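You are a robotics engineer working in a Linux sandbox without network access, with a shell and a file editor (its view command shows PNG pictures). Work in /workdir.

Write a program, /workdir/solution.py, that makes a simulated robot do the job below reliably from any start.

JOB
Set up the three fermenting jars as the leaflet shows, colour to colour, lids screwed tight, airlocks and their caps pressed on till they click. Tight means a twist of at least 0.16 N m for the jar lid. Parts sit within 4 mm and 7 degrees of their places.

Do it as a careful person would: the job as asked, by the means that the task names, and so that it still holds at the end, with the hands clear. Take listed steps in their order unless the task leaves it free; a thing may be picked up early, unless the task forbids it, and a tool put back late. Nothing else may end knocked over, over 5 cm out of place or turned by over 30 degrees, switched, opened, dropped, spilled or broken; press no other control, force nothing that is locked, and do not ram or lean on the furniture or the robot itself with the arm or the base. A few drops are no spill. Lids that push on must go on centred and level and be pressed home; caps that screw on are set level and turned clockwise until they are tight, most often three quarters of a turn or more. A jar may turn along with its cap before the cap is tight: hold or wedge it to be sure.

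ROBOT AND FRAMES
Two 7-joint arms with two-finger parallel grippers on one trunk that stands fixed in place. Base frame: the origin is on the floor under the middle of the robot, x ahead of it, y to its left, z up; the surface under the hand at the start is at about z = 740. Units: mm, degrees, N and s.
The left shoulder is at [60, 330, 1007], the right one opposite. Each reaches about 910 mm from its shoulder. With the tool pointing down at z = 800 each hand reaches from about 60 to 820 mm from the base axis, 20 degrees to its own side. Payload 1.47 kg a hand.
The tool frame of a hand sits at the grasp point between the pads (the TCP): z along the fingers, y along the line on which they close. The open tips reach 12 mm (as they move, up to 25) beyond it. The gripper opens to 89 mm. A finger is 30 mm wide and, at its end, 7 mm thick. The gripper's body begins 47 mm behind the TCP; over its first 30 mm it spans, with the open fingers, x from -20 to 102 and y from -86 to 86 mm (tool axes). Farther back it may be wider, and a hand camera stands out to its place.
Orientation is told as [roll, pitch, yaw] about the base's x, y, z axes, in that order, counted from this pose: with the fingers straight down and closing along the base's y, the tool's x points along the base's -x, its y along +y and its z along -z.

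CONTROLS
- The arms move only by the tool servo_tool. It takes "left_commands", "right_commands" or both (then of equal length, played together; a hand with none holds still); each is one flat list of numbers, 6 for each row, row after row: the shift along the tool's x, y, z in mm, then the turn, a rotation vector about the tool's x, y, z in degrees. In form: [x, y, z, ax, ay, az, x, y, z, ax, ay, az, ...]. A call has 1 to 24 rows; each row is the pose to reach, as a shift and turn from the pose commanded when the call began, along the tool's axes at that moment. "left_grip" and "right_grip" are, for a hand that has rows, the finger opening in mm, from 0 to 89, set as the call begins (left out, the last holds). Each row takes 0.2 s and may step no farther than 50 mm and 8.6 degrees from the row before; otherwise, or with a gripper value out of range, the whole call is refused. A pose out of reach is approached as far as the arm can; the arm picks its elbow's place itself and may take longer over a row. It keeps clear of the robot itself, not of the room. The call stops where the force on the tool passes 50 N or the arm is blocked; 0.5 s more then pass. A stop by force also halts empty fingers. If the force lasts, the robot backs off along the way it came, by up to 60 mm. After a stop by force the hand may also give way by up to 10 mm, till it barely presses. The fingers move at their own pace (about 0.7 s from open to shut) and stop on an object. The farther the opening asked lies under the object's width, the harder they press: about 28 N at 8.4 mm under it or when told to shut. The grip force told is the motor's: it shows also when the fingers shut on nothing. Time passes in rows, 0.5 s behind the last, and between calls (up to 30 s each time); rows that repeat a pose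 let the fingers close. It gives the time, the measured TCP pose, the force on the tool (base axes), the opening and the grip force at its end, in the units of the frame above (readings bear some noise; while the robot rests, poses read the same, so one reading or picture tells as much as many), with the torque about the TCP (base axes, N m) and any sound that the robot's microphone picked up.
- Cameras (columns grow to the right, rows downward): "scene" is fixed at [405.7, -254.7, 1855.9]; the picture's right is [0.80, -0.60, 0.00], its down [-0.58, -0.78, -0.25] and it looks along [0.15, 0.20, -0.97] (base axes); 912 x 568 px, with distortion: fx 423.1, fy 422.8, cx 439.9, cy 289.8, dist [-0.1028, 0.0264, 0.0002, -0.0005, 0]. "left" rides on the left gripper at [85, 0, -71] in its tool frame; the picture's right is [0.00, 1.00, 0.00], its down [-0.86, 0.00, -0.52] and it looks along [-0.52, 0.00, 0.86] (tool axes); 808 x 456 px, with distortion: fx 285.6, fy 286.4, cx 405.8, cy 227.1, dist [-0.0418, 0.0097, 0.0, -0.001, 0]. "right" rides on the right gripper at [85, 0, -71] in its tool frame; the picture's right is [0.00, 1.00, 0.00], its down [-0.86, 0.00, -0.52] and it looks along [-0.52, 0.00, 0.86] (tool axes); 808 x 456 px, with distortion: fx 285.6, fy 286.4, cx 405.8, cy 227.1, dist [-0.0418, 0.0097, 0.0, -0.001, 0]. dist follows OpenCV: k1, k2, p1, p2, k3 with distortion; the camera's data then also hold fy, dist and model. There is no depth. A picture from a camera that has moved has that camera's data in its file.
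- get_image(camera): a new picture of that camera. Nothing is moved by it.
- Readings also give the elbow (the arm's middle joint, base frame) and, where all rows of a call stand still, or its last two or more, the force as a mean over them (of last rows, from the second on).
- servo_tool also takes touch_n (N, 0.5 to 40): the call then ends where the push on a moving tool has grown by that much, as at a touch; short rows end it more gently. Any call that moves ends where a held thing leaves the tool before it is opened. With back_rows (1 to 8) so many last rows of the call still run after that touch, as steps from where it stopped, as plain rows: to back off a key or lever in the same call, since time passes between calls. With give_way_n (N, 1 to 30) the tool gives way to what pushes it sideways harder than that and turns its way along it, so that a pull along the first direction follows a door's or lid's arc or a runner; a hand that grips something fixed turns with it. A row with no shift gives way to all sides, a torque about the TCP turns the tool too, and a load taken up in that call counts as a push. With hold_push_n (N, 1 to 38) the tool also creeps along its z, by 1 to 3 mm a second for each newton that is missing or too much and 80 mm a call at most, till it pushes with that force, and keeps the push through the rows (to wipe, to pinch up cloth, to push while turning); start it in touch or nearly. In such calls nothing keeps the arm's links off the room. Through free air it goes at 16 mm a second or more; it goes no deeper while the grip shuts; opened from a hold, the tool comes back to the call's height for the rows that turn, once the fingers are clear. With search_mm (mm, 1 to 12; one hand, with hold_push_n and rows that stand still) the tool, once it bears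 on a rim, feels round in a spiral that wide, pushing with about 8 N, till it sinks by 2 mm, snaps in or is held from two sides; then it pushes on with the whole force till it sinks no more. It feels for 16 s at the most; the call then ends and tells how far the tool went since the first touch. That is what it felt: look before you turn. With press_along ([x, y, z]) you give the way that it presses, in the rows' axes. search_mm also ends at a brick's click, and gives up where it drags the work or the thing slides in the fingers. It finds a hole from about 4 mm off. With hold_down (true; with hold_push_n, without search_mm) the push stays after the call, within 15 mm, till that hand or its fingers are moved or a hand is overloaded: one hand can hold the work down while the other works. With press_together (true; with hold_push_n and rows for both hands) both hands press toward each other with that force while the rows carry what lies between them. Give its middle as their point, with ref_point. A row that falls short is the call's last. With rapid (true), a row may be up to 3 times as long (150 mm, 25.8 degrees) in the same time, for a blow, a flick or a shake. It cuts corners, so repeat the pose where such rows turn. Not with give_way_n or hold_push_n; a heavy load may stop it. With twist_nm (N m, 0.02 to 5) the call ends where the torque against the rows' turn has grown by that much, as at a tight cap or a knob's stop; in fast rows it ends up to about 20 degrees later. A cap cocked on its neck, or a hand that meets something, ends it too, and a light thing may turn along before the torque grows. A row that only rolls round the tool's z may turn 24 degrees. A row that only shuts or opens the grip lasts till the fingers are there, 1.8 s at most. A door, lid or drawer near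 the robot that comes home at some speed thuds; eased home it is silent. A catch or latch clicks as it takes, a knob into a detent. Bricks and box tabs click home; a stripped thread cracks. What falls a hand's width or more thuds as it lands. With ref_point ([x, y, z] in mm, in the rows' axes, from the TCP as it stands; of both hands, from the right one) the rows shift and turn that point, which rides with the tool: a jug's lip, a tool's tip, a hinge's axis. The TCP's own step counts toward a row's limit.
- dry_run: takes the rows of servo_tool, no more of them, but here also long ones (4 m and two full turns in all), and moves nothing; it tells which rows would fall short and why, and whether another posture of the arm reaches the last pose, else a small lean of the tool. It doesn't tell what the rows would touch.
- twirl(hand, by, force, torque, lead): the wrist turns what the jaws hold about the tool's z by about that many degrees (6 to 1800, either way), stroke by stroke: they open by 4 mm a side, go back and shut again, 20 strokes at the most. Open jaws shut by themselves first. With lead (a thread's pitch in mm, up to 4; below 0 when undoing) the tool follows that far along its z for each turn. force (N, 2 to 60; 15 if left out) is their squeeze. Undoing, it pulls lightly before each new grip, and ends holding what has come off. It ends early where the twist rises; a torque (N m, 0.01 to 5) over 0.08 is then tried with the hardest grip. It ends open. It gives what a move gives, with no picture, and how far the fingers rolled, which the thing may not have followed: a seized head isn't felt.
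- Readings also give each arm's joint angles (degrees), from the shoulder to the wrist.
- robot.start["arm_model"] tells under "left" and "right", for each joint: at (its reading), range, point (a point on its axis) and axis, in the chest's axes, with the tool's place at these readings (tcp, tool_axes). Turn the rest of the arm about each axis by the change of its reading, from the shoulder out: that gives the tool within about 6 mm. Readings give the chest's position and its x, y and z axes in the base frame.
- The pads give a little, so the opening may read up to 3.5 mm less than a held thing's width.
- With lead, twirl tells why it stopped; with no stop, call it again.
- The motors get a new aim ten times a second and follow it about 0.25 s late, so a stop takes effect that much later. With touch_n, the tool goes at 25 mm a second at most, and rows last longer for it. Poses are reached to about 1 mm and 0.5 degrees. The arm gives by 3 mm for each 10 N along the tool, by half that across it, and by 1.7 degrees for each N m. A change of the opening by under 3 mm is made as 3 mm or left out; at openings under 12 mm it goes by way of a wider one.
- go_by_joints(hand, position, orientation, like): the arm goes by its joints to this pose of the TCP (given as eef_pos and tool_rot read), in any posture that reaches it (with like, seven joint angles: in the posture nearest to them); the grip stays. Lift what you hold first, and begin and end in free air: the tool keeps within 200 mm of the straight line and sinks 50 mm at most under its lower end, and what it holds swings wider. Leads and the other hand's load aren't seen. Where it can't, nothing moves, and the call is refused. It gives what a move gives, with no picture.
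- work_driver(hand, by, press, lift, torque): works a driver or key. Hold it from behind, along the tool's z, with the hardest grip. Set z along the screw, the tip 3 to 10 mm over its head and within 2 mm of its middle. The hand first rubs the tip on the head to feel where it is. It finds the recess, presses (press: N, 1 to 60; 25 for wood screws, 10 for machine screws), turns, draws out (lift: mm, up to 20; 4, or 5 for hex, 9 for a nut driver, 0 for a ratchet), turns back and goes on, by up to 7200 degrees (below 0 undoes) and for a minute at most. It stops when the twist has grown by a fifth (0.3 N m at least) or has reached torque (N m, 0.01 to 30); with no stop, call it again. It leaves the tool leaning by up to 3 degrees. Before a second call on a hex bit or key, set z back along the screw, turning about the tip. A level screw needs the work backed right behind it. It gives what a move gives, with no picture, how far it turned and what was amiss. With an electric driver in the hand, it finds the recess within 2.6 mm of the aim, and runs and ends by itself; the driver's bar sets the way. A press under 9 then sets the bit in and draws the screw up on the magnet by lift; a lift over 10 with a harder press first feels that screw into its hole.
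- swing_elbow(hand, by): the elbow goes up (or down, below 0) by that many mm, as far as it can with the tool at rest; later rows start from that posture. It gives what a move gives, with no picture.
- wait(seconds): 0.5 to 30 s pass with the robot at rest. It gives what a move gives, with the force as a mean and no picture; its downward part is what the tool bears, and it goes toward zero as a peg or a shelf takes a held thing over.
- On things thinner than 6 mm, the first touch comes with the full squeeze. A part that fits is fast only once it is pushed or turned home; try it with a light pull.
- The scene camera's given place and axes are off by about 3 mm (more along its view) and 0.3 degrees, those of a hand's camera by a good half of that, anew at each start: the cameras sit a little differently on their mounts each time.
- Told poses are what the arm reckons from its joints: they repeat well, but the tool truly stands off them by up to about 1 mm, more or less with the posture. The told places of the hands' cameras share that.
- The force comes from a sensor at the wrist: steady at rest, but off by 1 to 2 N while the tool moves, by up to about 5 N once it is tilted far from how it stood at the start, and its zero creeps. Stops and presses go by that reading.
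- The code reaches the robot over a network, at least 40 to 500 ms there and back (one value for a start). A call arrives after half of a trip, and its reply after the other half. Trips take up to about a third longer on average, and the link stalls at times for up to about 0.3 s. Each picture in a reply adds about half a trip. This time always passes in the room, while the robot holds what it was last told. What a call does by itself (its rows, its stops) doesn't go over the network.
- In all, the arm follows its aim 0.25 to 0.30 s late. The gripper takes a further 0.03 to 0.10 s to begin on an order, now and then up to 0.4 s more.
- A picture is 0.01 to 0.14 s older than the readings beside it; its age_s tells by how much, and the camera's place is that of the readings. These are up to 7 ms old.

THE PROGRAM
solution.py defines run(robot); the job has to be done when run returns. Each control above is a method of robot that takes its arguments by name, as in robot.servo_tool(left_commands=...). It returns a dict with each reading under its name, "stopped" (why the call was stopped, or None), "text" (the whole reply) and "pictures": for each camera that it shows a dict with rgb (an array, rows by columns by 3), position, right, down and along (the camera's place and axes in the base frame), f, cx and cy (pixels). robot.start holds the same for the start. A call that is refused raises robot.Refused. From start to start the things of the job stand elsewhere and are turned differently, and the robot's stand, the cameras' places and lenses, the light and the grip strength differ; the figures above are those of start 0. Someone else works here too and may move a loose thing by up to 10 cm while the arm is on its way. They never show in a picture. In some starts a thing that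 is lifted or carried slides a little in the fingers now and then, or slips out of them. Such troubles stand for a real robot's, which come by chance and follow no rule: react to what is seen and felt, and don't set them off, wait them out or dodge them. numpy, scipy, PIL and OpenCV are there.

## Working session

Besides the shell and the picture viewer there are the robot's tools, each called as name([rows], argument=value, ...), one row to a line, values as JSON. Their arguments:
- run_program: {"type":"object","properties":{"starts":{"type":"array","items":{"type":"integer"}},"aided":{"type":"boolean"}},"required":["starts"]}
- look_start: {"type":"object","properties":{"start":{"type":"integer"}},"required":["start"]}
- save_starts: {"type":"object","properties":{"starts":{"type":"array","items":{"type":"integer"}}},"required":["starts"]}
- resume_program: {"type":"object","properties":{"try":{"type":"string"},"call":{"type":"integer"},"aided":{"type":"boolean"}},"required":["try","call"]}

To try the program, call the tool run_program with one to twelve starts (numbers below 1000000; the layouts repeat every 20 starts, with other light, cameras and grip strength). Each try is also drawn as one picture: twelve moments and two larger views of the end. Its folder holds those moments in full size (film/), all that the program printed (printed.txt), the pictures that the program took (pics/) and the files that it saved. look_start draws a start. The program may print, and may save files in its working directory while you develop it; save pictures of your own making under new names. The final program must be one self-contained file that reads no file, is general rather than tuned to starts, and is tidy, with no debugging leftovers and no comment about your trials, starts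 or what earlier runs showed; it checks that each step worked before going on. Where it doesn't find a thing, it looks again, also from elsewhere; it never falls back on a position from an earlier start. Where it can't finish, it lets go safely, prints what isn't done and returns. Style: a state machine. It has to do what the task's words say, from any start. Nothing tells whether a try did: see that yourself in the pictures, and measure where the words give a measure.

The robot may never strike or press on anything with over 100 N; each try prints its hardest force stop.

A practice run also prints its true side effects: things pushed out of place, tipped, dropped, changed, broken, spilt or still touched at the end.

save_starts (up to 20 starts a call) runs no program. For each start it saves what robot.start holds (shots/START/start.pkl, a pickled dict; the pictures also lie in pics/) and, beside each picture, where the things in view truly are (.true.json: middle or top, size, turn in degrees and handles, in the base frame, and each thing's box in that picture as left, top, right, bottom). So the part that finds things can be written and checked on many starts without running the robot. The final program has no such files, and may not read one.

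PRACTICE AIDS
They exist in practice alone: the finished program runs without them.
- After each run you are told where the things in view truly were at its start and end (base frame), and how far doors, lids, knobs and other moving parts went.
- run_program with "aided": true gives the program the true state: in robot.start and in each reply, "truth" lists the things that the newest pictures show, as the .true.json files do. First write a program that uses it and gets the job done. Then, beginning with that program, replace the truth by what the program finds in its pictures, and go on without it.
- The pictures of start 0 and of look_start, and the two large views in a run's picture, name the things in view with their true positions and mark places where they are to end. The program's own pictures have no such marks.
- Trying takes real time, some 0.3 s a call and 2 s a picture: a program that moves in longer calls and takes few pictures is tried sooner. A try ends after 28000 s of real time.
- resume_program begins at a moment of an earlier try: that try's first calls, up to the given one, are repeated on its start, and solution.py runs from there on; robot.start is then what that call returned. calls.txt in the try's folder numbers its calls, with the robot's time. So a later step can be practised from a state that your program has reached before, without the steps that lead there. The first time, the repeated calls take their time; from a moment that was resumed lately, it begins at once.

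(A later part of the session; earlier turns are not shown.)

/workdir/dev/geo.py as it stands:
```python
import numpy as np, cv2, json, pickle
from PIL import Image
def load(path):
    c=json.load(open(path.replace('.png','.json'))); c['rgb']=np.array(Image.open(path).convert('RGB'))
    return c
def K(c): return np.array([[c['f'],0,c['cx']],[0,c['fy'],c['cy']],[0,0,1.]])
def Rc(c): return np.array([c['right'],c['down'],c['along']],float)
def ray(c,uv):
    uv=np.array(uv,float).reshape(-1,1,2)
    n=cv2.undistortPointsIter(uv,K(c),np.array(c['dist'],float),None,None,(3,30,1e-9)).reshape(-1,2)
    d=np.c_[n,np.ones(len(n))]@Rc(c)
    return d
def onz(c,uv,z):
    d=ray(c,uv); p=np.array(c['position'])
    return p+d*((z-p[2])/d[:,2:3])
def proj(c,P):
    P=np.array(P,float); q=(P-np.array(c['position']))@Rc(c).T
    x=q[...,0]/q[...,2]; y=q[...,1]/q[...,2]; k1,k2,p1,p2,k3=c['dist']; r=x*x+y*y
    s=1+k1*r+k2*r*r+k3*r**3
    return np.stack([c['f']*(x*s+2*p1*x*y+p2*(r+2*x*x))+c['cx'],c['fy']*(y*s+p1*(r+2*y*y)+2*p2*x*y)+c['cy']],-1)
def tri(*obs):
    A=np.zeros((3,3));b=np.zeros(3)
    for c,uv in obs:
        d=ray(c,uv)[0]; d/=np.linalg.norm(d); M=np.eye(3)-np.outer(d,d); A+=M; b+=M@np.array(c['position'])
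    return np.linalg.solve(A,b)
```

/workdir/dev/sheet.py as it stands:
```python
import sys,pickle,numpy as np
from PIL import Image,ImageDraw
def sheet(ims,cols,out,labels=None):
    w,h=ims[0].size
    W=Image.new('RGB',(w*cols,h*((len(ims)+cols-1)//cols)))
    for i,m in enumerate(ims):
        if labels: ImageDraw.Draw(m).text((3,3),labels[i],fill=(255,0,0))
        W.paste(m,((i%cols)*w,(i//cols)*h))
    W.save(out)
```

View /workdir/pics/a.png

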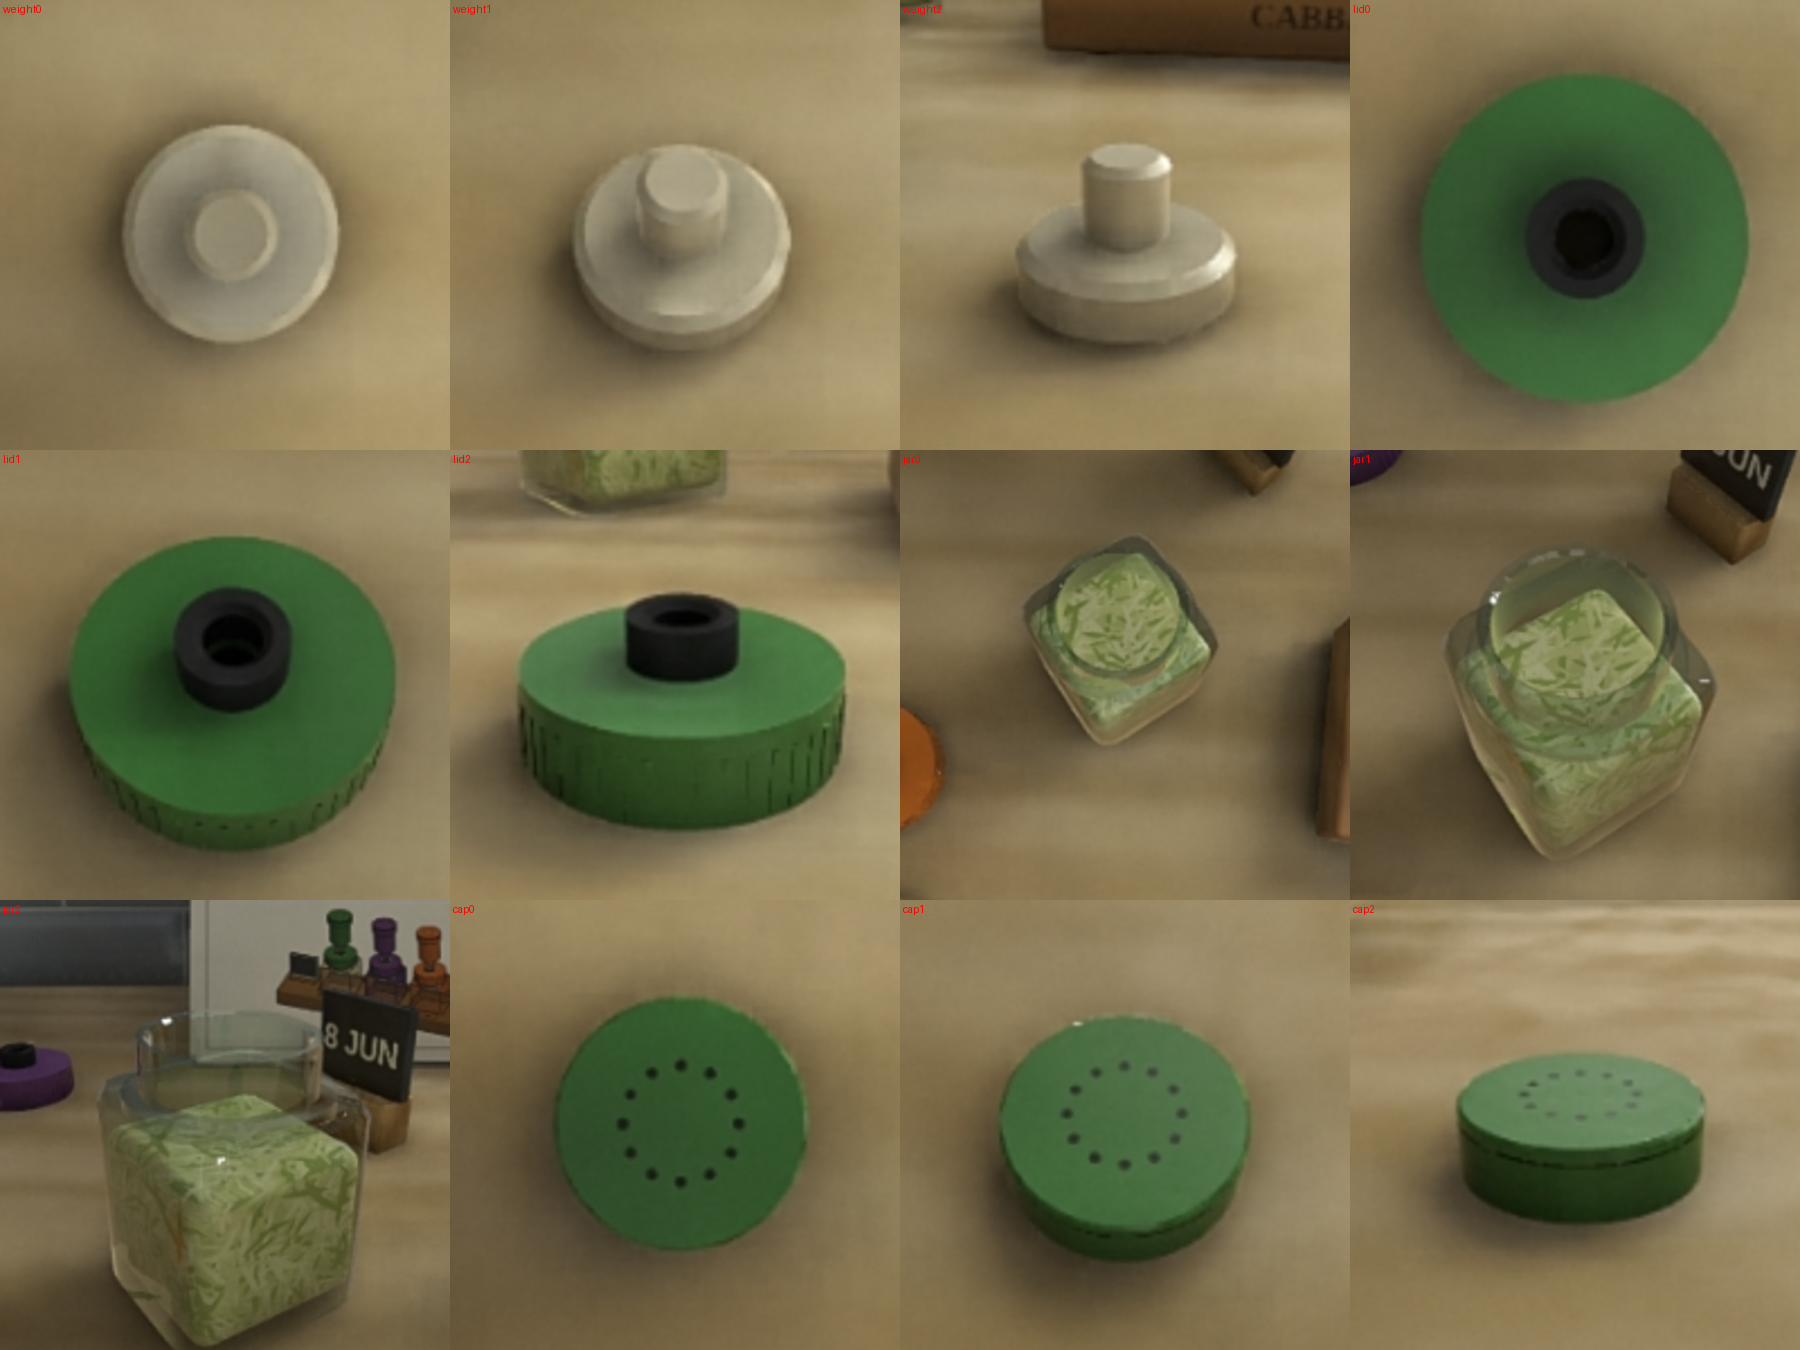

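```bash
cd /workdir; python3 - <<'E'
import sys; sys.path.insert(0,'dev')
from sheet import *
def g(n,r=75):
    p=pickle.load(open(f'runs/004_start0/x_{n}.pkl','rb'))['pic']
    return Image.fromarray(p['rgb']).crop((406-r,227-r,406+r,227+r)).rotate(180).resize((450,450),Image.BICUBIC)
N=['cup0','cup1','cup2','cupb0','cupb1','cupb2','bell1','bell2','slate0','slate1','tamper0','rack0']
sheet([g(n,{'rack0':180,'bell1':50,'bell2':50,'cupb0':150,'cupb1':130,'cupb2':130,'tamper0':100}.get(n,90)) for n in N],4,'pics/a.png',N)
N=['standl0','standl1','standr0','standr1']
sheet([Image.fromarray(pickle.load(open(f'runs/004_start0/x_{n}.pkl','rb'))['pic']['rgb']).rotate(180) for n in N],2,'pics/b.png',N)
E
```

```text
(no output)
```

View /workdir/pics/a.png

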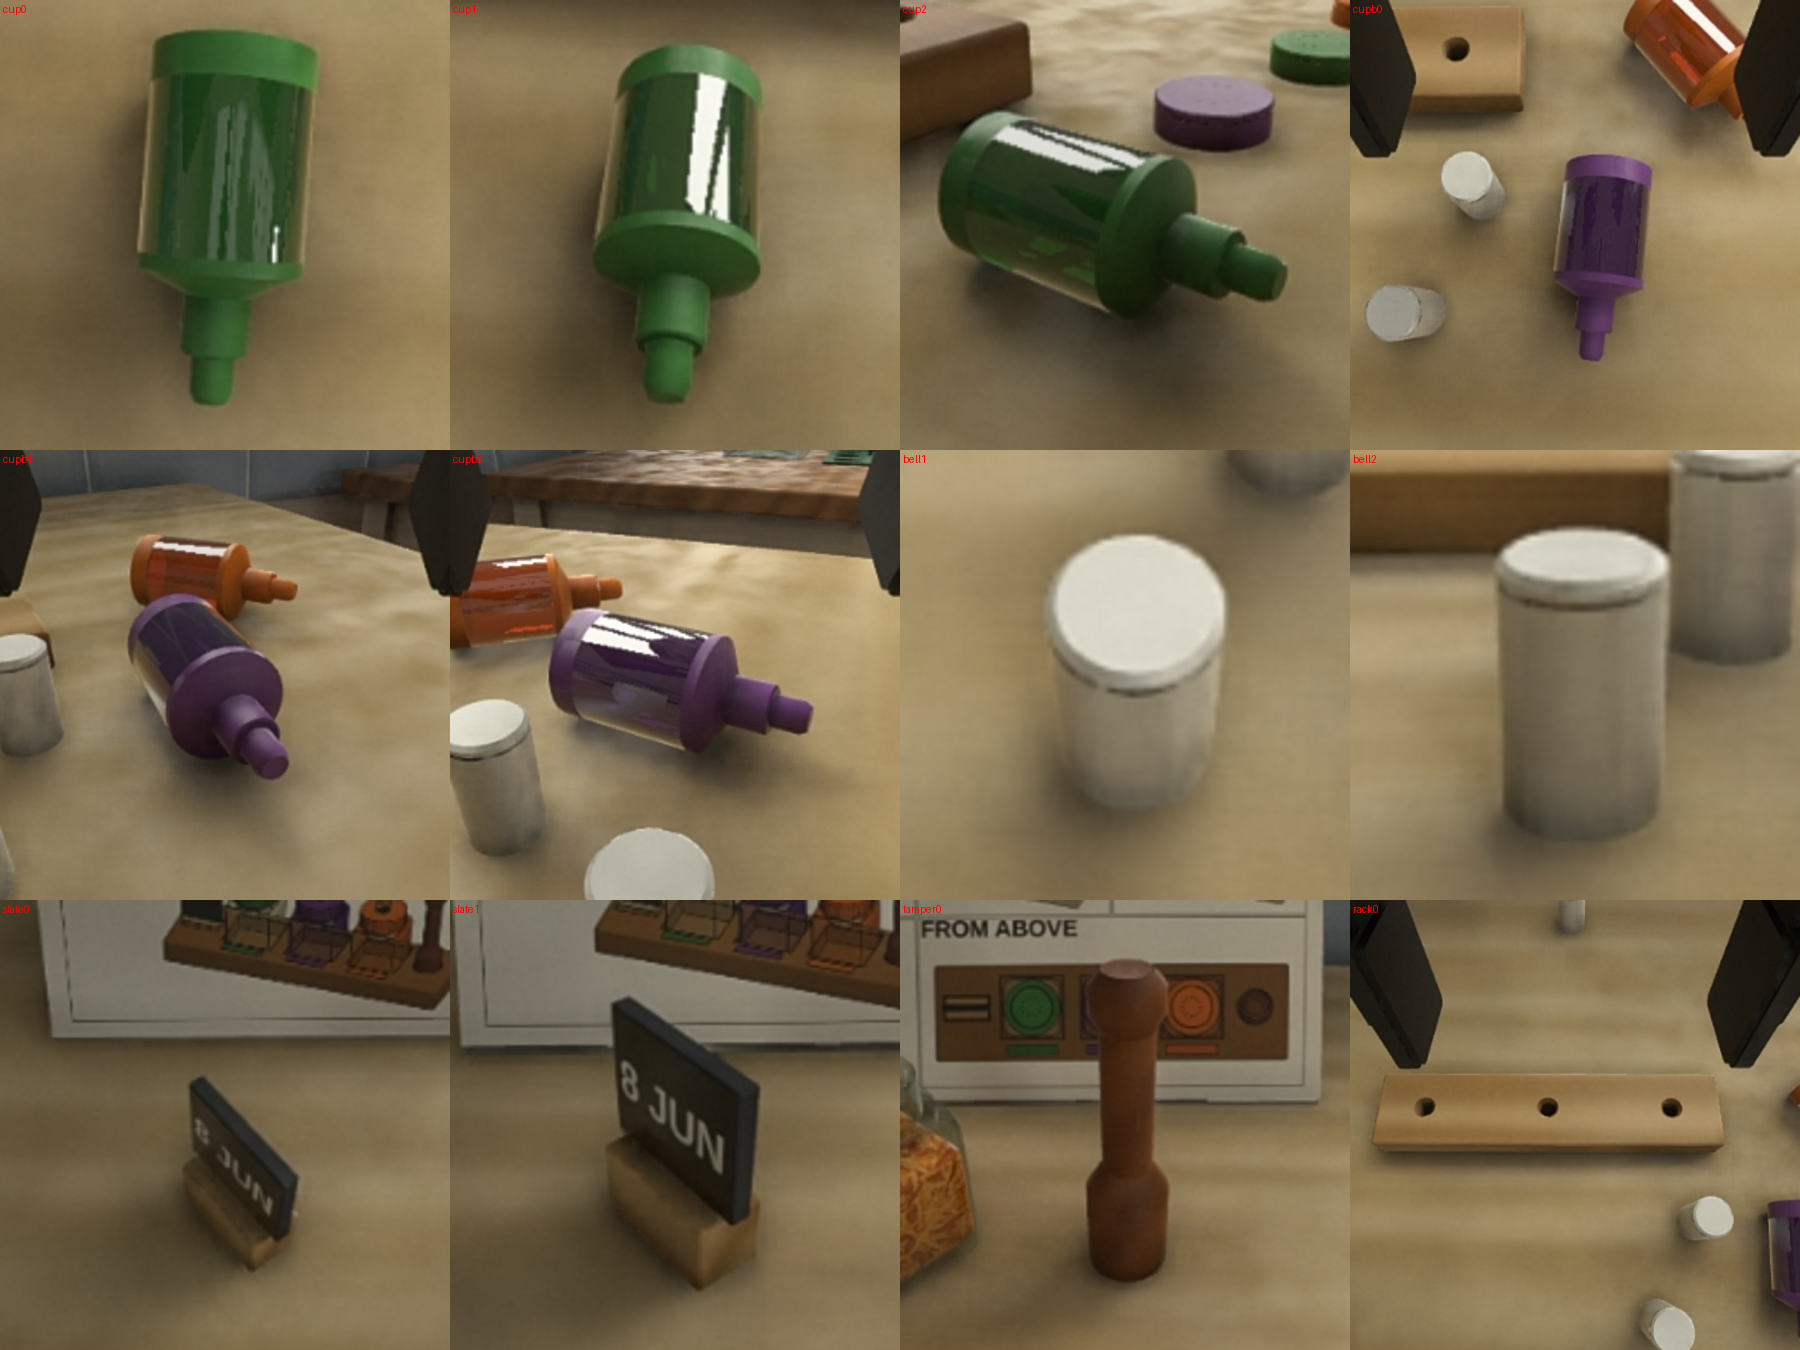

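View /workdir/pics/b.png

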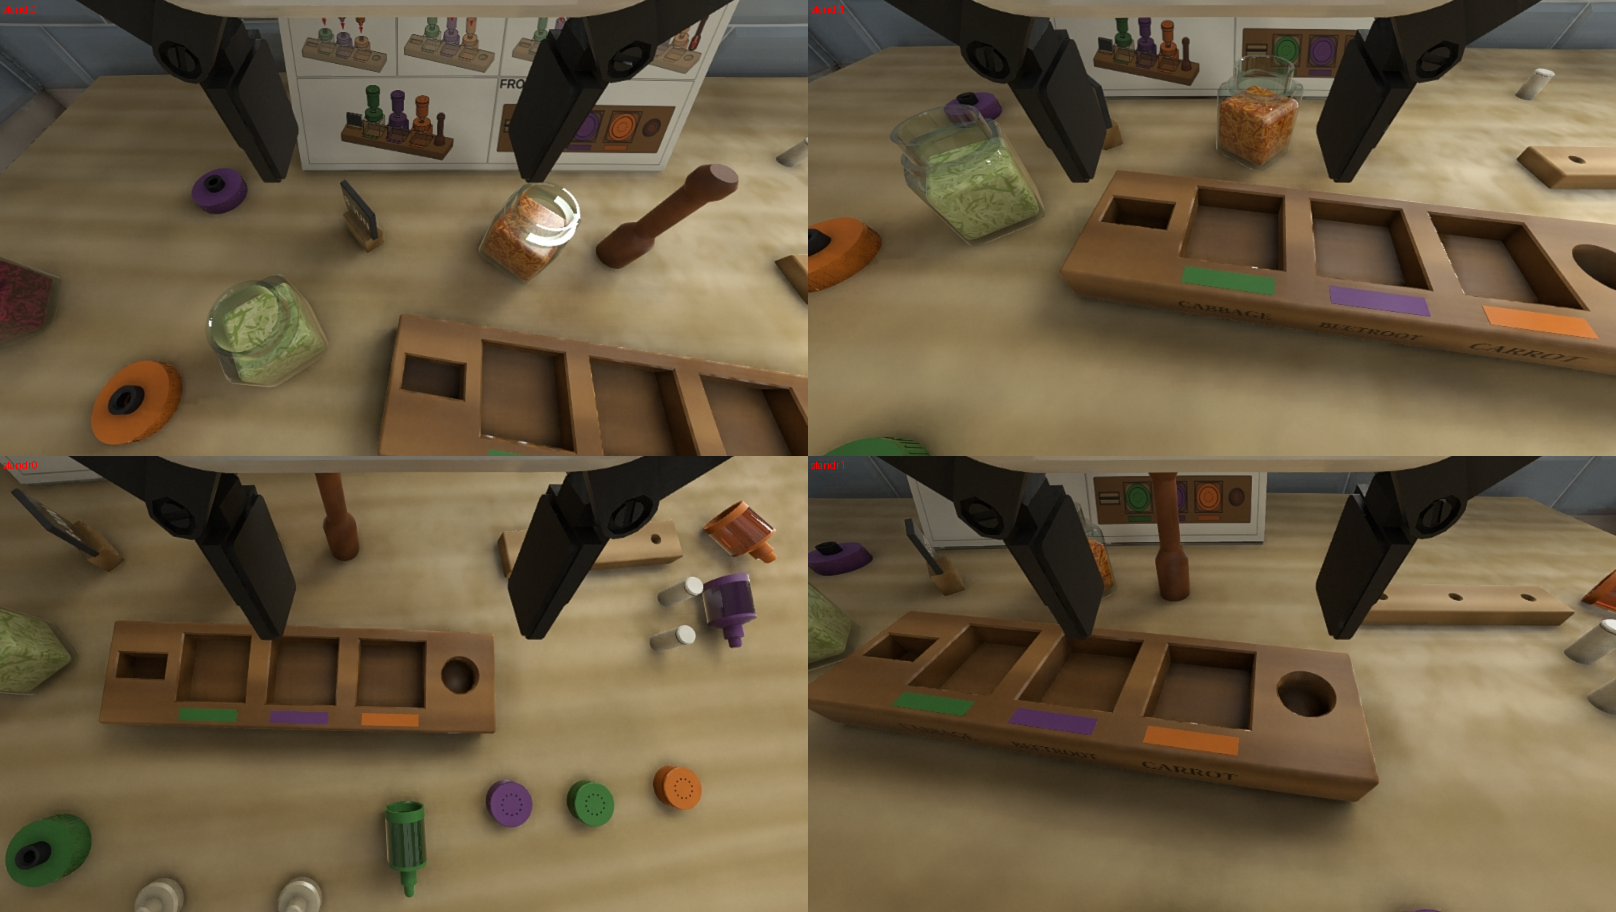

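```bash
cd /workdir; cat >> dev/geo.py <<'E'
def pk(run,n):
    import glob
    return pickle.load(open(glob.glob(f'/workdir/runs/{run:03d}_*/x_{n}.pkl')[0],'rb'))['pic']
def rect(c,o,ex,ey,xr,yr,s=4,grid=10,gain=1.3):
    xs=np.arange(xr[0],xr[1],1/s); ys=np.arange(yr[1],yr[0],-1/s)
    P=np.array(o,float)+xs[None,:,None]*np.array(ex,float)+ys[:,None,None]*np.array(ey,float)
    uv=proj(c,P).astype(np.float32)
    im=cv2.remap(c['rgb'],uv[...,0],uv[...,1],cv2.INTER_CUBIC)
    im=np.clip(im*gain,0,255).astype(np.uint8)
    if grid:
        for x in range(int(np.ceil(xr[0]/grid))*grid,int(xr[1]),grid):
            u=int(round((x-xr[0])*s)); im[::4,u]=(0,255,255)
            cv2.putText(im,str(x),(u-8,10),0,0.33,(255,255,255),1)
        for y in range(int(np.floor(yr[0]/grid+1))*grid,int(yr[1]),grid):
            v=int(round((yr[1]-y)*s)); im[v,::4]=(0,255,255)
            cv2.putText(im,str(y),(0,v+3),0,0.33,(255,255,255),1)
    return im
def side(c,o,xr,zr,s=8,grid=5,**k):
    d=np.array(o,float)-np.array(c['position']); d[2]=0; d/=np.linalg.norm(d)
    return rect(c,o,[d[1],-d[0],0],[0,0,1],xr,zr,s,grid,**k)
def cat(ims,out,axis=1):
    if axis==1:
        h=max(i.shape[0] for i in ims); ims=[np.pad(i,((0,h-i.shape[0]),(0,4),(0,0))) for i in ims]
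    else:
        w=max(i.shape[1] for i in ims); ims=[np.pad(i,((0,4),(0,w-i.shape[1]),(0,0))) for i in ims]
    r=np.concatenate(ims,axis)
    if out: Image.fromarray(r).save(out)
    return r
E
python3 - <<'E'
import sys; sys.path.insert(0,'dev')
from geo import *
a=np.radians(-99); ex=[np.cos(a),np.sin(a),0]; ey=[-np.sin(a),np.cos(a),0]
ims=[rect(pk(4,n),[620,-50,770],ex,ey,(-180,180),(-55,55),5) for n in('standr0','standl1','standr1')]
cat(ims,'pics/a.png',0)
E
```

```text
(no output)
```

View /workdir/pics/a.png

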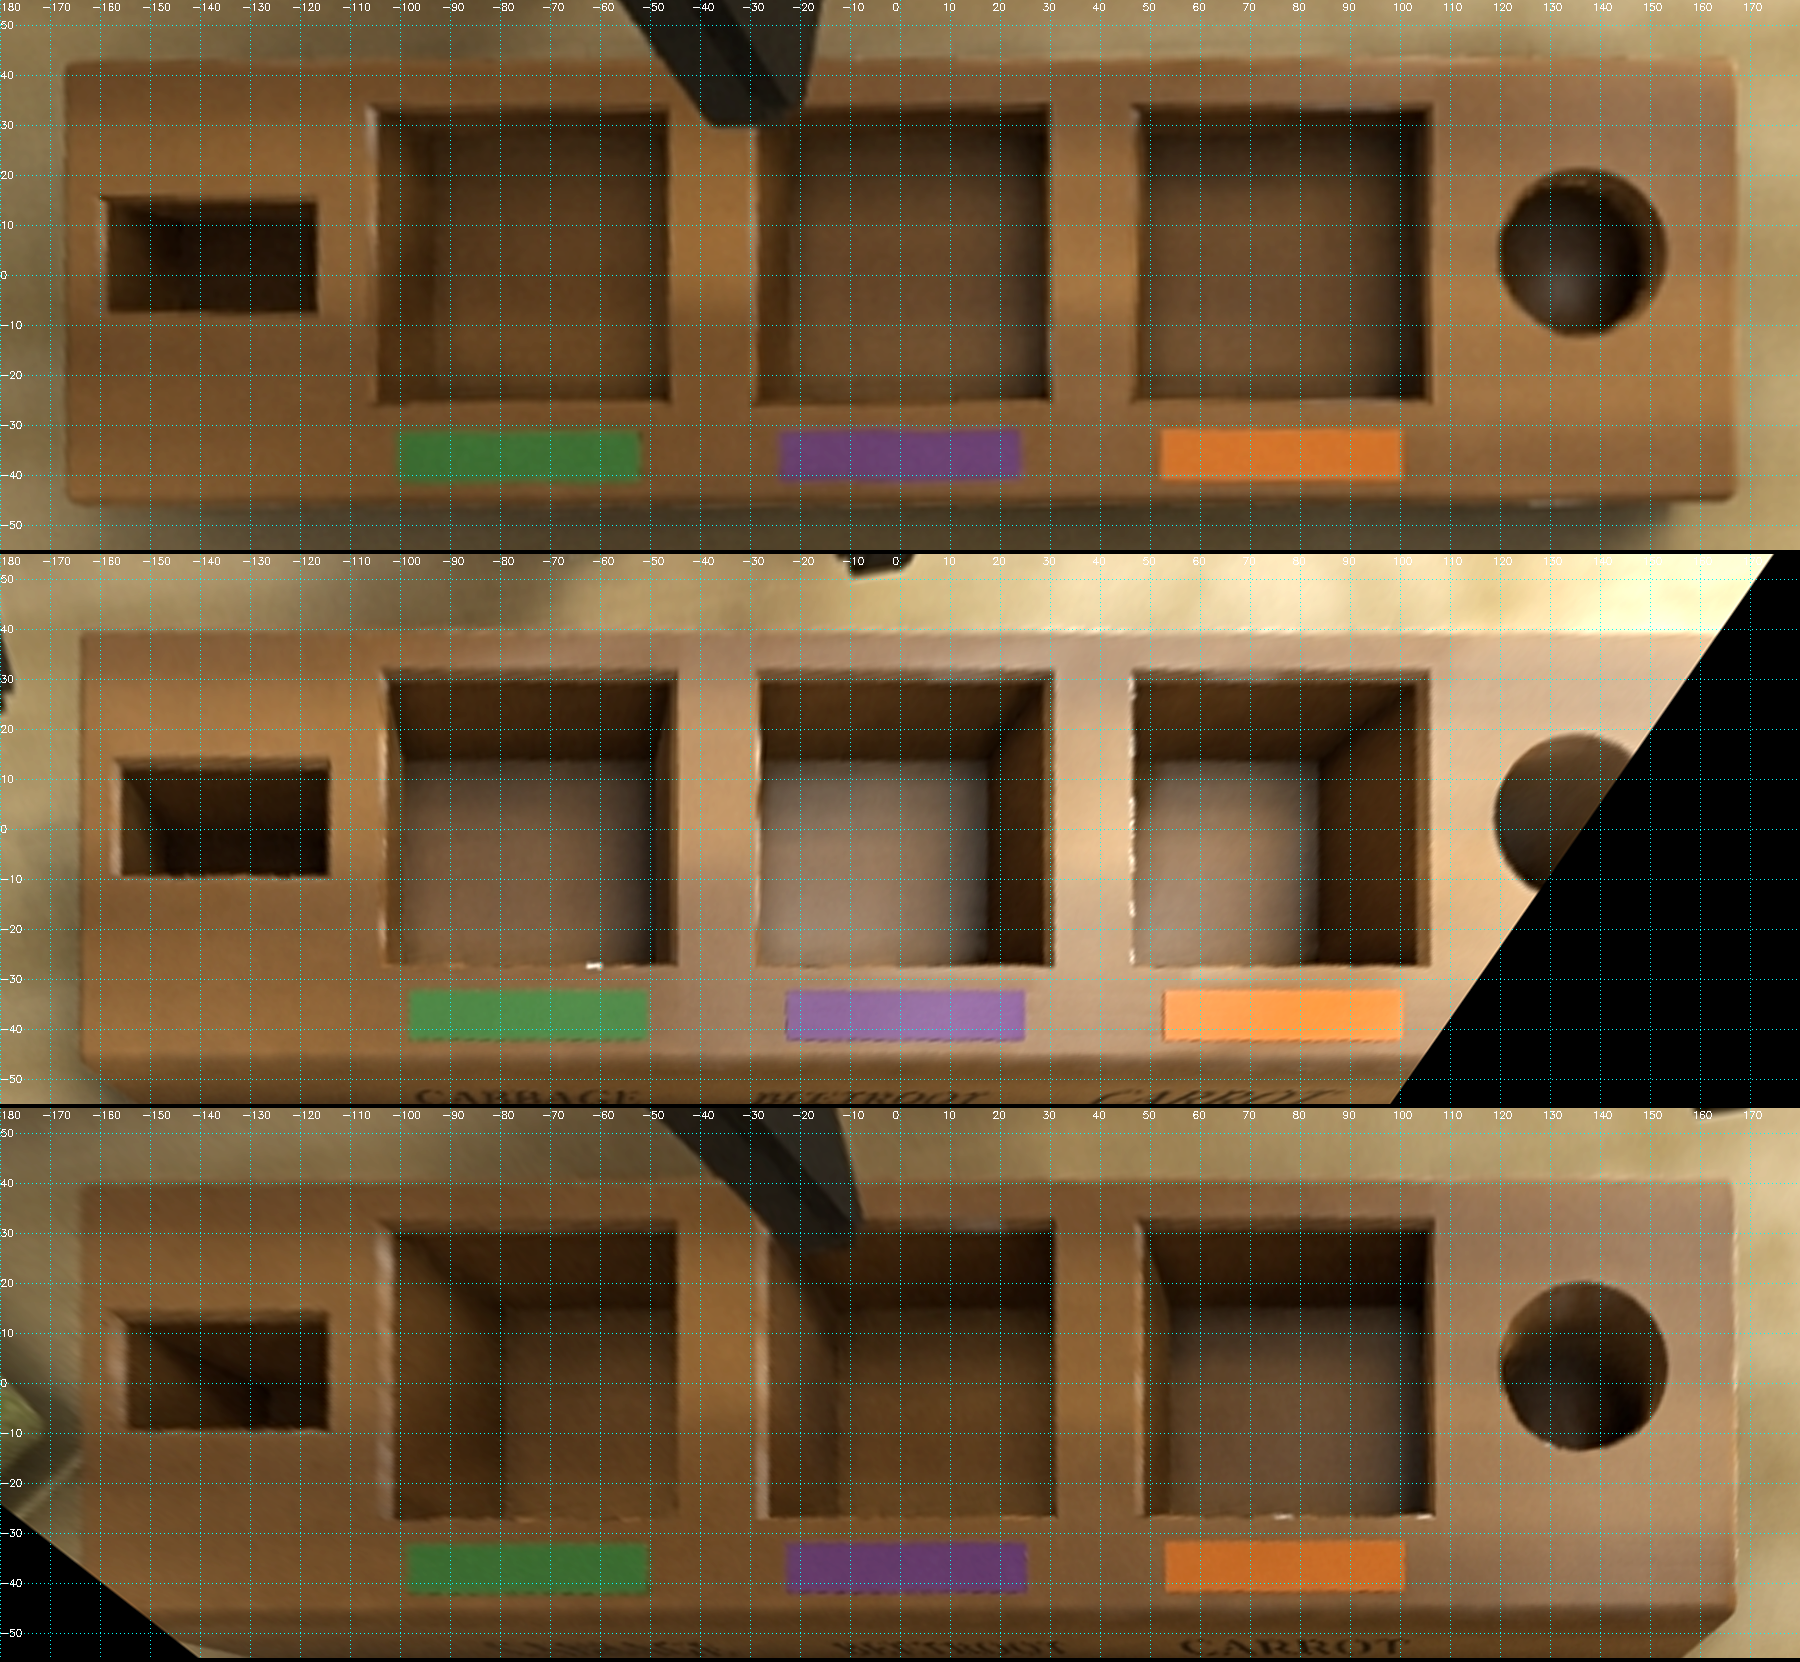

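```bash
cd /workdir; python3 - <<'E'
import sys,glob,os; sys.path.insert(0,'dev')
from geo import *
r1=cat([side(pk(4,'weight2'),[445,96,740],(-24,24),(-10,32),9),side(pk(4,'lid2'),[502,183,740],(-30,30),(-10,32),9),side(pk(4,'cap2'),[471,-298,740],(-24,24),(-10,32),9),side(pk(4,'bell2'),[616,-413,740],(-15,15),(-6,38),9)],None)
a=np.radians(176)
r2=cat([side(pk(4,'jar2'),[674,202,740],(-42,42),(-12,92),7),side(pk(4,'tamper0'),[753,-96,740],(-20,20),(-10,125),6),rect(pk(4,'cup0'),[462,-120,757],[-np.sin(a),np.cos(a),0],[-np.cos(a),-np.sin(a),0],(-22,22),(-42,42),9,5),rect(pk(4,'slate1'),[775,145,740],[-np.cos(np.radians(38)),-np.sin(np.radians(38)),0],[0,0,1],(-40,40),(-10,75),6,5,gain=2)],None)
cat([r1,r2],'pics/a.png',0)
for f in sorted(glob.glob('runs/004_start0/x_*.pkl'),key=os.path.getmtime)[::2]:
    r=pickle.load(open(f,'rb'))['read']
    h='left' if any(k in f for k in('weight','lid','jar','slate','standl')) else 'right'
    print(f[18:-4],h,r[h+'_eef_pos'],r[h+'_tool_rot'],r[h+'_joint angles'],r[h+'_elbow'])
E
```

```text
weight0 left [482.1, 95.4, 797.6] [0.1, 31.0, 0.0] [34.5, 38.2, -13.9, 92.5, 19.5, 80.7, -167.2] [250.0, 214.9, 1205.9]
weight2 left [418.9, 95.7, 804.2] [-0.1, -34.0, 0.1] [77.9, 6.0, -44.6, 147.2, -91.0, 14.2, -58.1] [110.1, 272.1, 1294.9]
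lid1 left [508.5, 182.6, 808.7] [0.3, -0.1, 0.1] [136.4, -32.2, -115.6, 125.0, -40.8, 47.8, -132.8] [220.0, 416.9, 1243.0]
jar0 left [664.8, 198.3, 919.8] [0.1, 18.2, 0.2] [175.6, -67.2, -118.5, 31.7, -46.9, 112.3, -154.7] [343.0, 305.2, 1096.9]
jar2 left [629.7, 202.7, 850.1] [0.0, -34.0, 0.0] [126.3, -48.0, -106.3, 121.7, -97.5, 43.1, -101.5] [235.0, 483.9, 1192.1]
slate1 left [747.7, 144.9, 845.1] [0.4, -19.2, -0.2] [153.3, -78.9, -94.8, 76.7, -93.2, 76.0, -128.7] [341.0, 413.0, 1059.0]
standl1 left [615.1, 39.3, 844.2] [-0.3, -8.8, 0.0] [156.6, -76.3, -91.6, 90.4, -84.3, 84.6, -113.0] [341.9, 395.1, 1074.9]
cap1 right [479.0, -298.0, 804.0] [-0.2, 0.1, -0.2] [105.1, -41.7, -99.1, 134.5, -55.1, 53.5, -136.3] [162.0, -510.8, 1219.9]
cup0 right [498.0, -120.9, 801.1] [-0.1, 30.9, 0.0] [161.2, -52.7, -126.6, 90.3, -24.4, 84.1, -139.6] [311.9, -371.0, 1160.0]
cup2 right [450.9, -101.7, 811.2] [-0.1, -29.0, -60.0] [166.0, -30.8, -119.1, 123.5, -60.9, 68.7, -36.5] [238.0, -327.0, 1246.1]
standr1 right [595.6, -129.7, 842.8] [-0.2, -8.8, -0.3] [139.5, -74.1, -90.2, 105.2, -82.8, 82.0, -114.9] [308.1, -473.0, 1087.0]
bell0 right [651.3, -392.0, 859.2] [-0.1, 27.0, 0.1] [163.7, -77.8, -105.0, 22.9, -68.5, 122.4, -173.2] [352.0, -361.9, 1055.9]
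bell2 right [590.3, -412.6, 807.1] [0.1, -34.3, -0.2] [86.2, -96.4, -92.3, 133.4, -119.2, 66.7, -136.0] [93.0, -624.0, 971.9]
cupb0 right [671.3, -475.6, 824.3] [-0.1, 19.7, -0.2] [149.9, -84.5, -85.1, 34.4, -89.3, 116.9, -174.9] [338.1, -431.1, 1040.1]
cupb2 right [632.6, -470.5, 810.8] [0.2, -28.9, -70.1] [114.1, -93.3, -83.5, 108.9, -118.9, 107.0, -73.1] [227.1, -576.0, 996.0]
```

View /workdir/pics/a.png

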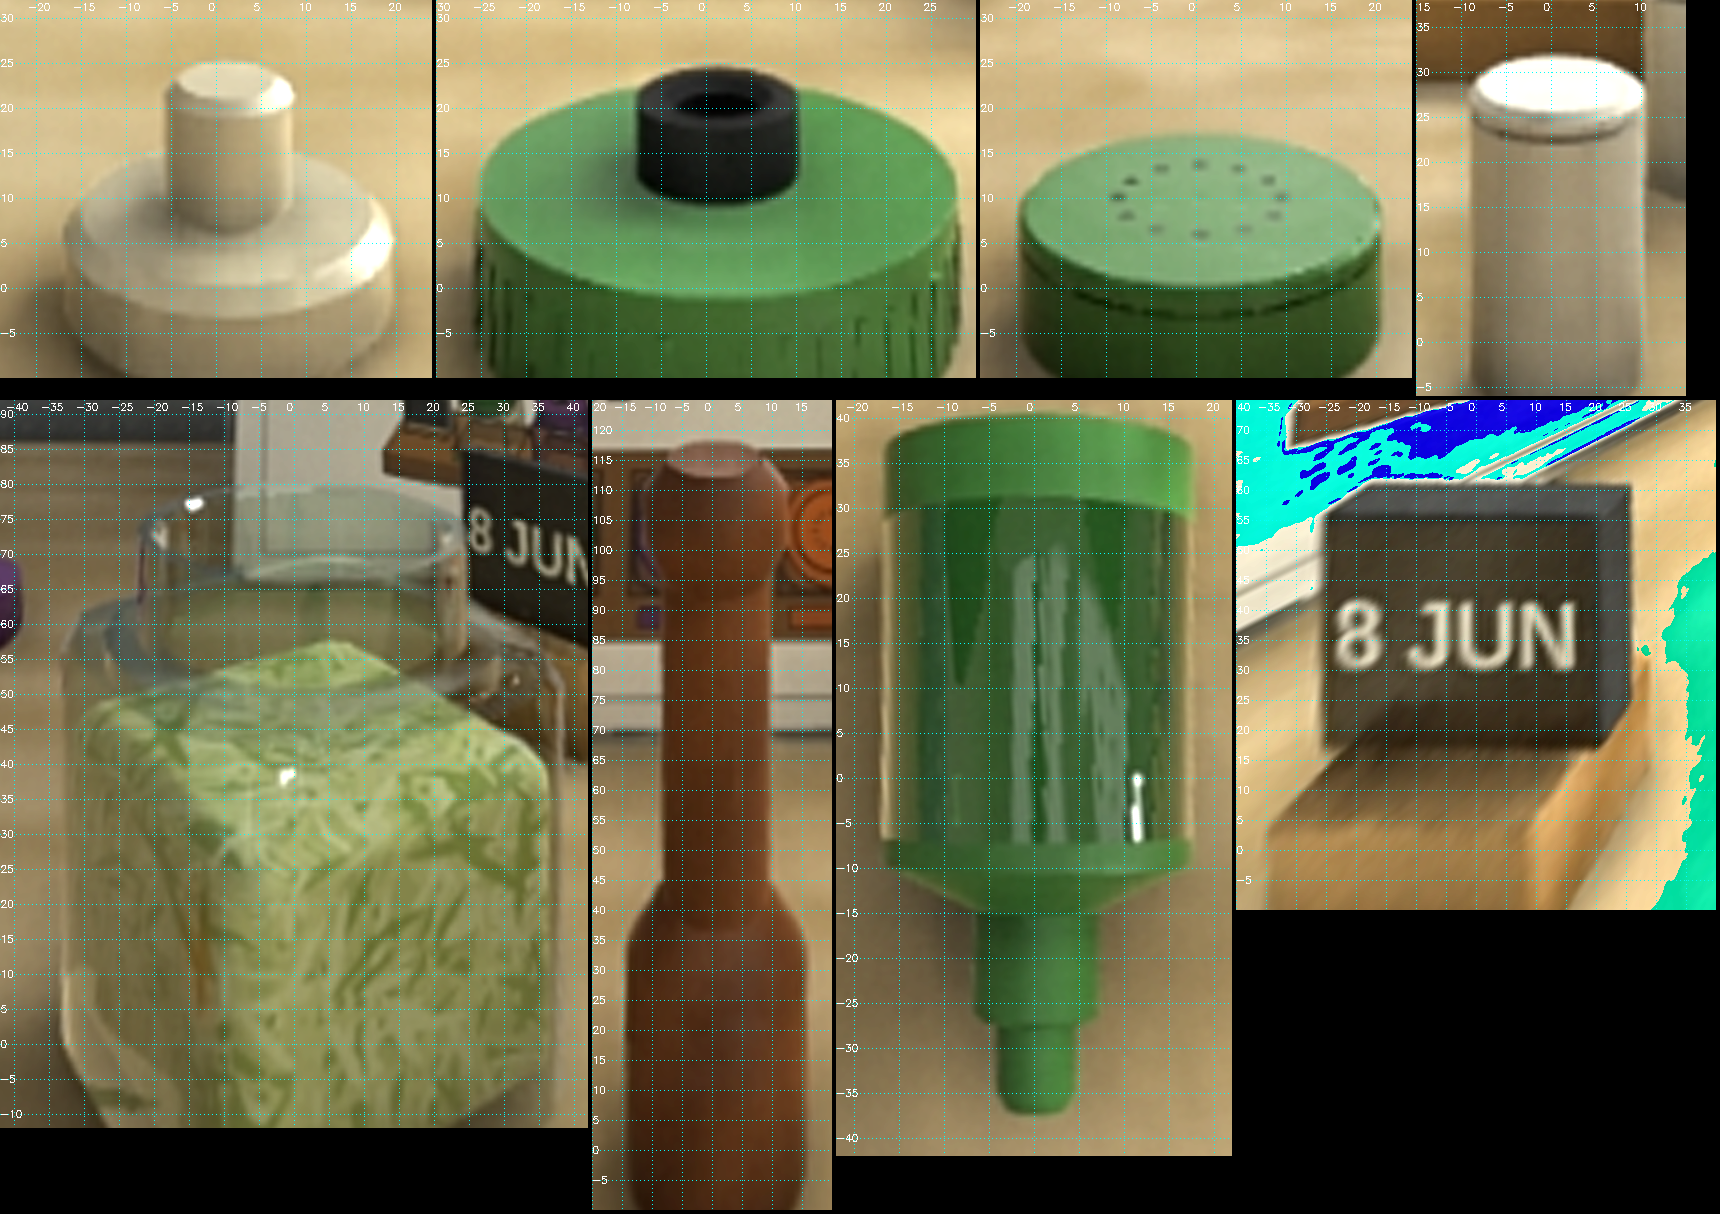

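```bash
cd /workdir; python3 - <<'E'
import sys; sys.path.insert(0,'dev')
from geo import *
import json
print({t['foot_top_z'][0] for s in range(20) for t in json.load(open(f'shots/{s}/pics/000_left.true.json'))['things']})
for s in (0,4,6,9,18):
    p=pickle.load(open(f'shots/{s}/start.pkl','rb'))['pictures']
    for c in('left','scene'): print(s,c,p[c]['f'],p[c]['cx'],p[c]['cy'],p[c]['dist'],p[c]['rgb'].shape)
E
cat > dev/xlib.py <<'E'
import numpy as np, cv2, pickle, time, json
from scipy.spatial.transform import Rotation as Rot
R0=np.diag([-1.,1,-1])
SH={'left':np.array([60,330,1007.]),'right':np.array([60,-330,1007.])}
def rpy(r,p,y): return Rot.from_euler('xyz',[r,p,y],degrees=True).as_matrix()@R0
def to_rpy(R): return Rot.from_matrix(R@R0).as_euler('xyz',degrees=True)
def wrap(a,m=360): return (a+m/2)%m-m/2
def join(tilt,yaw): return Rot.from_rotvec([tilt[0],tilt[1],0],degrees=True).as_matrix()@rpy(0,0,yaw)
def split(R):
    z=R[:,2]; ax=np.cross([0,0,-1.],z); s=np.linalg.norm(ax)
    t=ax/max(s,1e-9)*np.degrees(np.arctan2(s,-z[2]))
    M=Rot.from_rotvec(-t,degrees=True).as_matrix()@R@R0
    return t[:2],np.degrees(np.arctan2(M[1,0],M[0,0]))
def az(h,p,R):
    w=p-247*R[:,2]-SH[h]; return np.degrees(np.arctan2(w[1],w[0]))
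CAM=np.array([85,0,-71.]); ALONG=np.array([-0.5166,0,0.8563])
def viewpose(target,dist,elev,yaw):
    R=rpy(0,-(90-elev-31.1),yaw)
    c=np.array(target,float)-dist*(R@ALONG)
    return c-R@CAM,R
class X:
    def __init__(s,robot):
        s.r=robot; s.last=robot.start; s.n=0
        if 'left_eef_pos' not in s.last: s.last=robot.wait(seconds=0.5)
    def pose(s,h):
        return np.array(s.last[h+'_eef_pos'],float), rpy(*s.last[h+'_tool_rot'])
    def say(s,h,tag):
        L=s.last
        extra=[l for l in L['text'].split('\n') if not l.startswith(('clock','left_','right_','chest','left joints','right joints'))]
        print(f"{L['clock']:.0f}",tag,h[0],L[h+'_eef_pos'],L[h+'_tool_rot'],'F',L[h+'_wrist_force'],'M',L[h+'_moment'],'o',L[h+'_opening'],L[h+'_finger_force'],'j',[int(v) for v in L[h+'_joint angles']],extra or '')
    def rows(s,h,rows,grip=None,tag='rows',**kw):
        a={h+'_commands':[float(v) for v in np.concatenate(rows)]}
        if grip is not None: a[h+'_grip']=grip
        s.last=s.r.servo_tool(**a,**kw)
        if tag: s.say(h,tag)
        return s.last
    def move(s,h,p,R=None,grip=None,step=40,astep=8,hold=2,**kw):
        p=np.array(p,float); p0,Ra=s.pose(h)
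        if R is None: R=Ra
        t0,y0=split(Ra); t1,y1=split(R)
        j7=s.last[h+'_joint angles'][6]*(1 if h=='left' else -1)
        ps0=j7+wrap(y0-az(h,p0,Ra)-180-j7); ps1=wrap(y1-az(h,p,R)-180)
        dy=ps1+az(h,p,R)-ps0-az(h,p0,Ra)
        if abs(wrap(dy))<25: dy=wrap(dy)
        n=int(max(1,np.ceil(np.linalg.norm(p-p0)/step),np.ceil(np.hypot(dy,np.linalg.norm(t1-t0))/astep)))
        P=[(p0+(p-p0)*u,join(t0+(t1-t0)*u,y0+dy*u)) for u in np.arange(1,n+1)/n]
        while P:
            pa,Ra=s.pose(h); c,P=P[:20],P[20:]
            rows=[np.r_[Ra.T@(q-pa),Rot.from_matrix(Ra.T@Q).as_rotvec(degrees=True)] for q,Q in c]
            rows+=[rows[-1]]*(hold if not P else 1)
            s.rows(h,rows,grip,None,**kw)
            if s.last['stopped']: break
        s.say(h,'move' if np.linalg.norm(s.pose(h)[0]-p)<2 else f'MISS {p.round(0)}')
        return s.last
    def by(s,h,d,**kw): return s.move(h,s.pose(h)[0]+d,**kw)
    def grip(s,h,w): return s.rows(h,[np.zeros(6)]*2,w,'grip')
    def shot(s,c,name=None):
        r=s.r.get_image(camera=c)
        p=r['pictures'][c]
        name=name or f'{c}{s.n}'; s.n+=1
        pickle.dump({'pic':dict(p),'truth':r.get('truth'),'read':{k:v for k,v in s.last.items() if k not in('pictures','truth')}},open(f'x_{name}.pkl','wb'))
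        return p
E
cat dev/xlib.py > solution.py; cat >> solution.py <<'E'
def run(robot):
    x=X(robot)
    x.move('right',[400,-450,1050],rpy(0,0,-150))
    x.move('left',[400,250,1000],rpy(0,0,150))
    x.move('left',[400,250,790])
    for w in (89,75,60,46,34,20,12,0):
        x.grip('left',w)
        x.shot('left',f'fing{w}')
        x.move('left',[400,250,735],touch_n=3,step=3,hold=0)
        x.last=robot.wait(seconds=0.5); x.say('left','wait')
        x.move('left',[400,250,775])
    x.move('left',[400,250,950],grip=89)
    x.move('left',[450,120,950],rpy(0,0,90))
    x.move('right',*viewpose([450,120,1020],330,10,90)); x.shot('right','handA')
    x.move('left',[450,120,950],rpy(0,0,180)); x.shot('right','handB')
    x.move('left',[450,120,950],rpy(0,0,270)); x.shot('right','handC')
    x.grip('left',34);x.shot('right','handD')
    x.move('left',[400,400,1000],rpy(0,0,180))
    x.move('right',[500,-300,1000],rpy(0,0,-150))
    for i,y in enumerate((-90,-180,-270)):
        x.move('right',[700,-380,900],rpy(0,0,y)); x.move('right',[715,-370,840],rpy(0,0,y)); x.shot('right',f'rack{i}')
E
```

```text
{740.0}
0 left 285.6 405.8 227.1 [-0.0418  0.0097  0.     -0.001   0.    ] (456, 808, 3)
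0 scene 423.1 439.9 289.8 [-0.1028  0.0264  0.0002 -0.0005  0.    ] (568, 912, 3)
4 left 285.6 405.8 227.1 [-0.0418  0.0097  0.     -0.001   0.    ] (456, 808, 3)
4 scene 563.4 439.9 289.8 [-0.1028  0.0264  0.0002 -0.0005  0.    ] (568, 912, 3)
6 left 285.6 405.8 227.1 [-0.0418  0.0097  0.     -0.001   0.    ] (456, 808, 3)
6 scene 549.7 439.9 289.8 [-0.1028  0.0264  0.0002 -0.0005  0.    ] (568, 912, 3)
9 left 285.6 405.8 227.1 [-0.0418  0.0097  0.     -0.001   0.    ] (456, 808, 3)
9 scene 601.2 439.9 289.8 [-0.1028  0.0264  0.0002 -0.0005  0.    ] (568, 912, 3)
18 left 285.6 405.8 227.1 [-0.0418  0.0097  0.     -0.001   0.    ] (456, 808, 3)
18 scene 724.0 439.9 289.8 [-0.1028  0.0264  0.0002 -0.0005  0.    ] (568, 912, 3)
```

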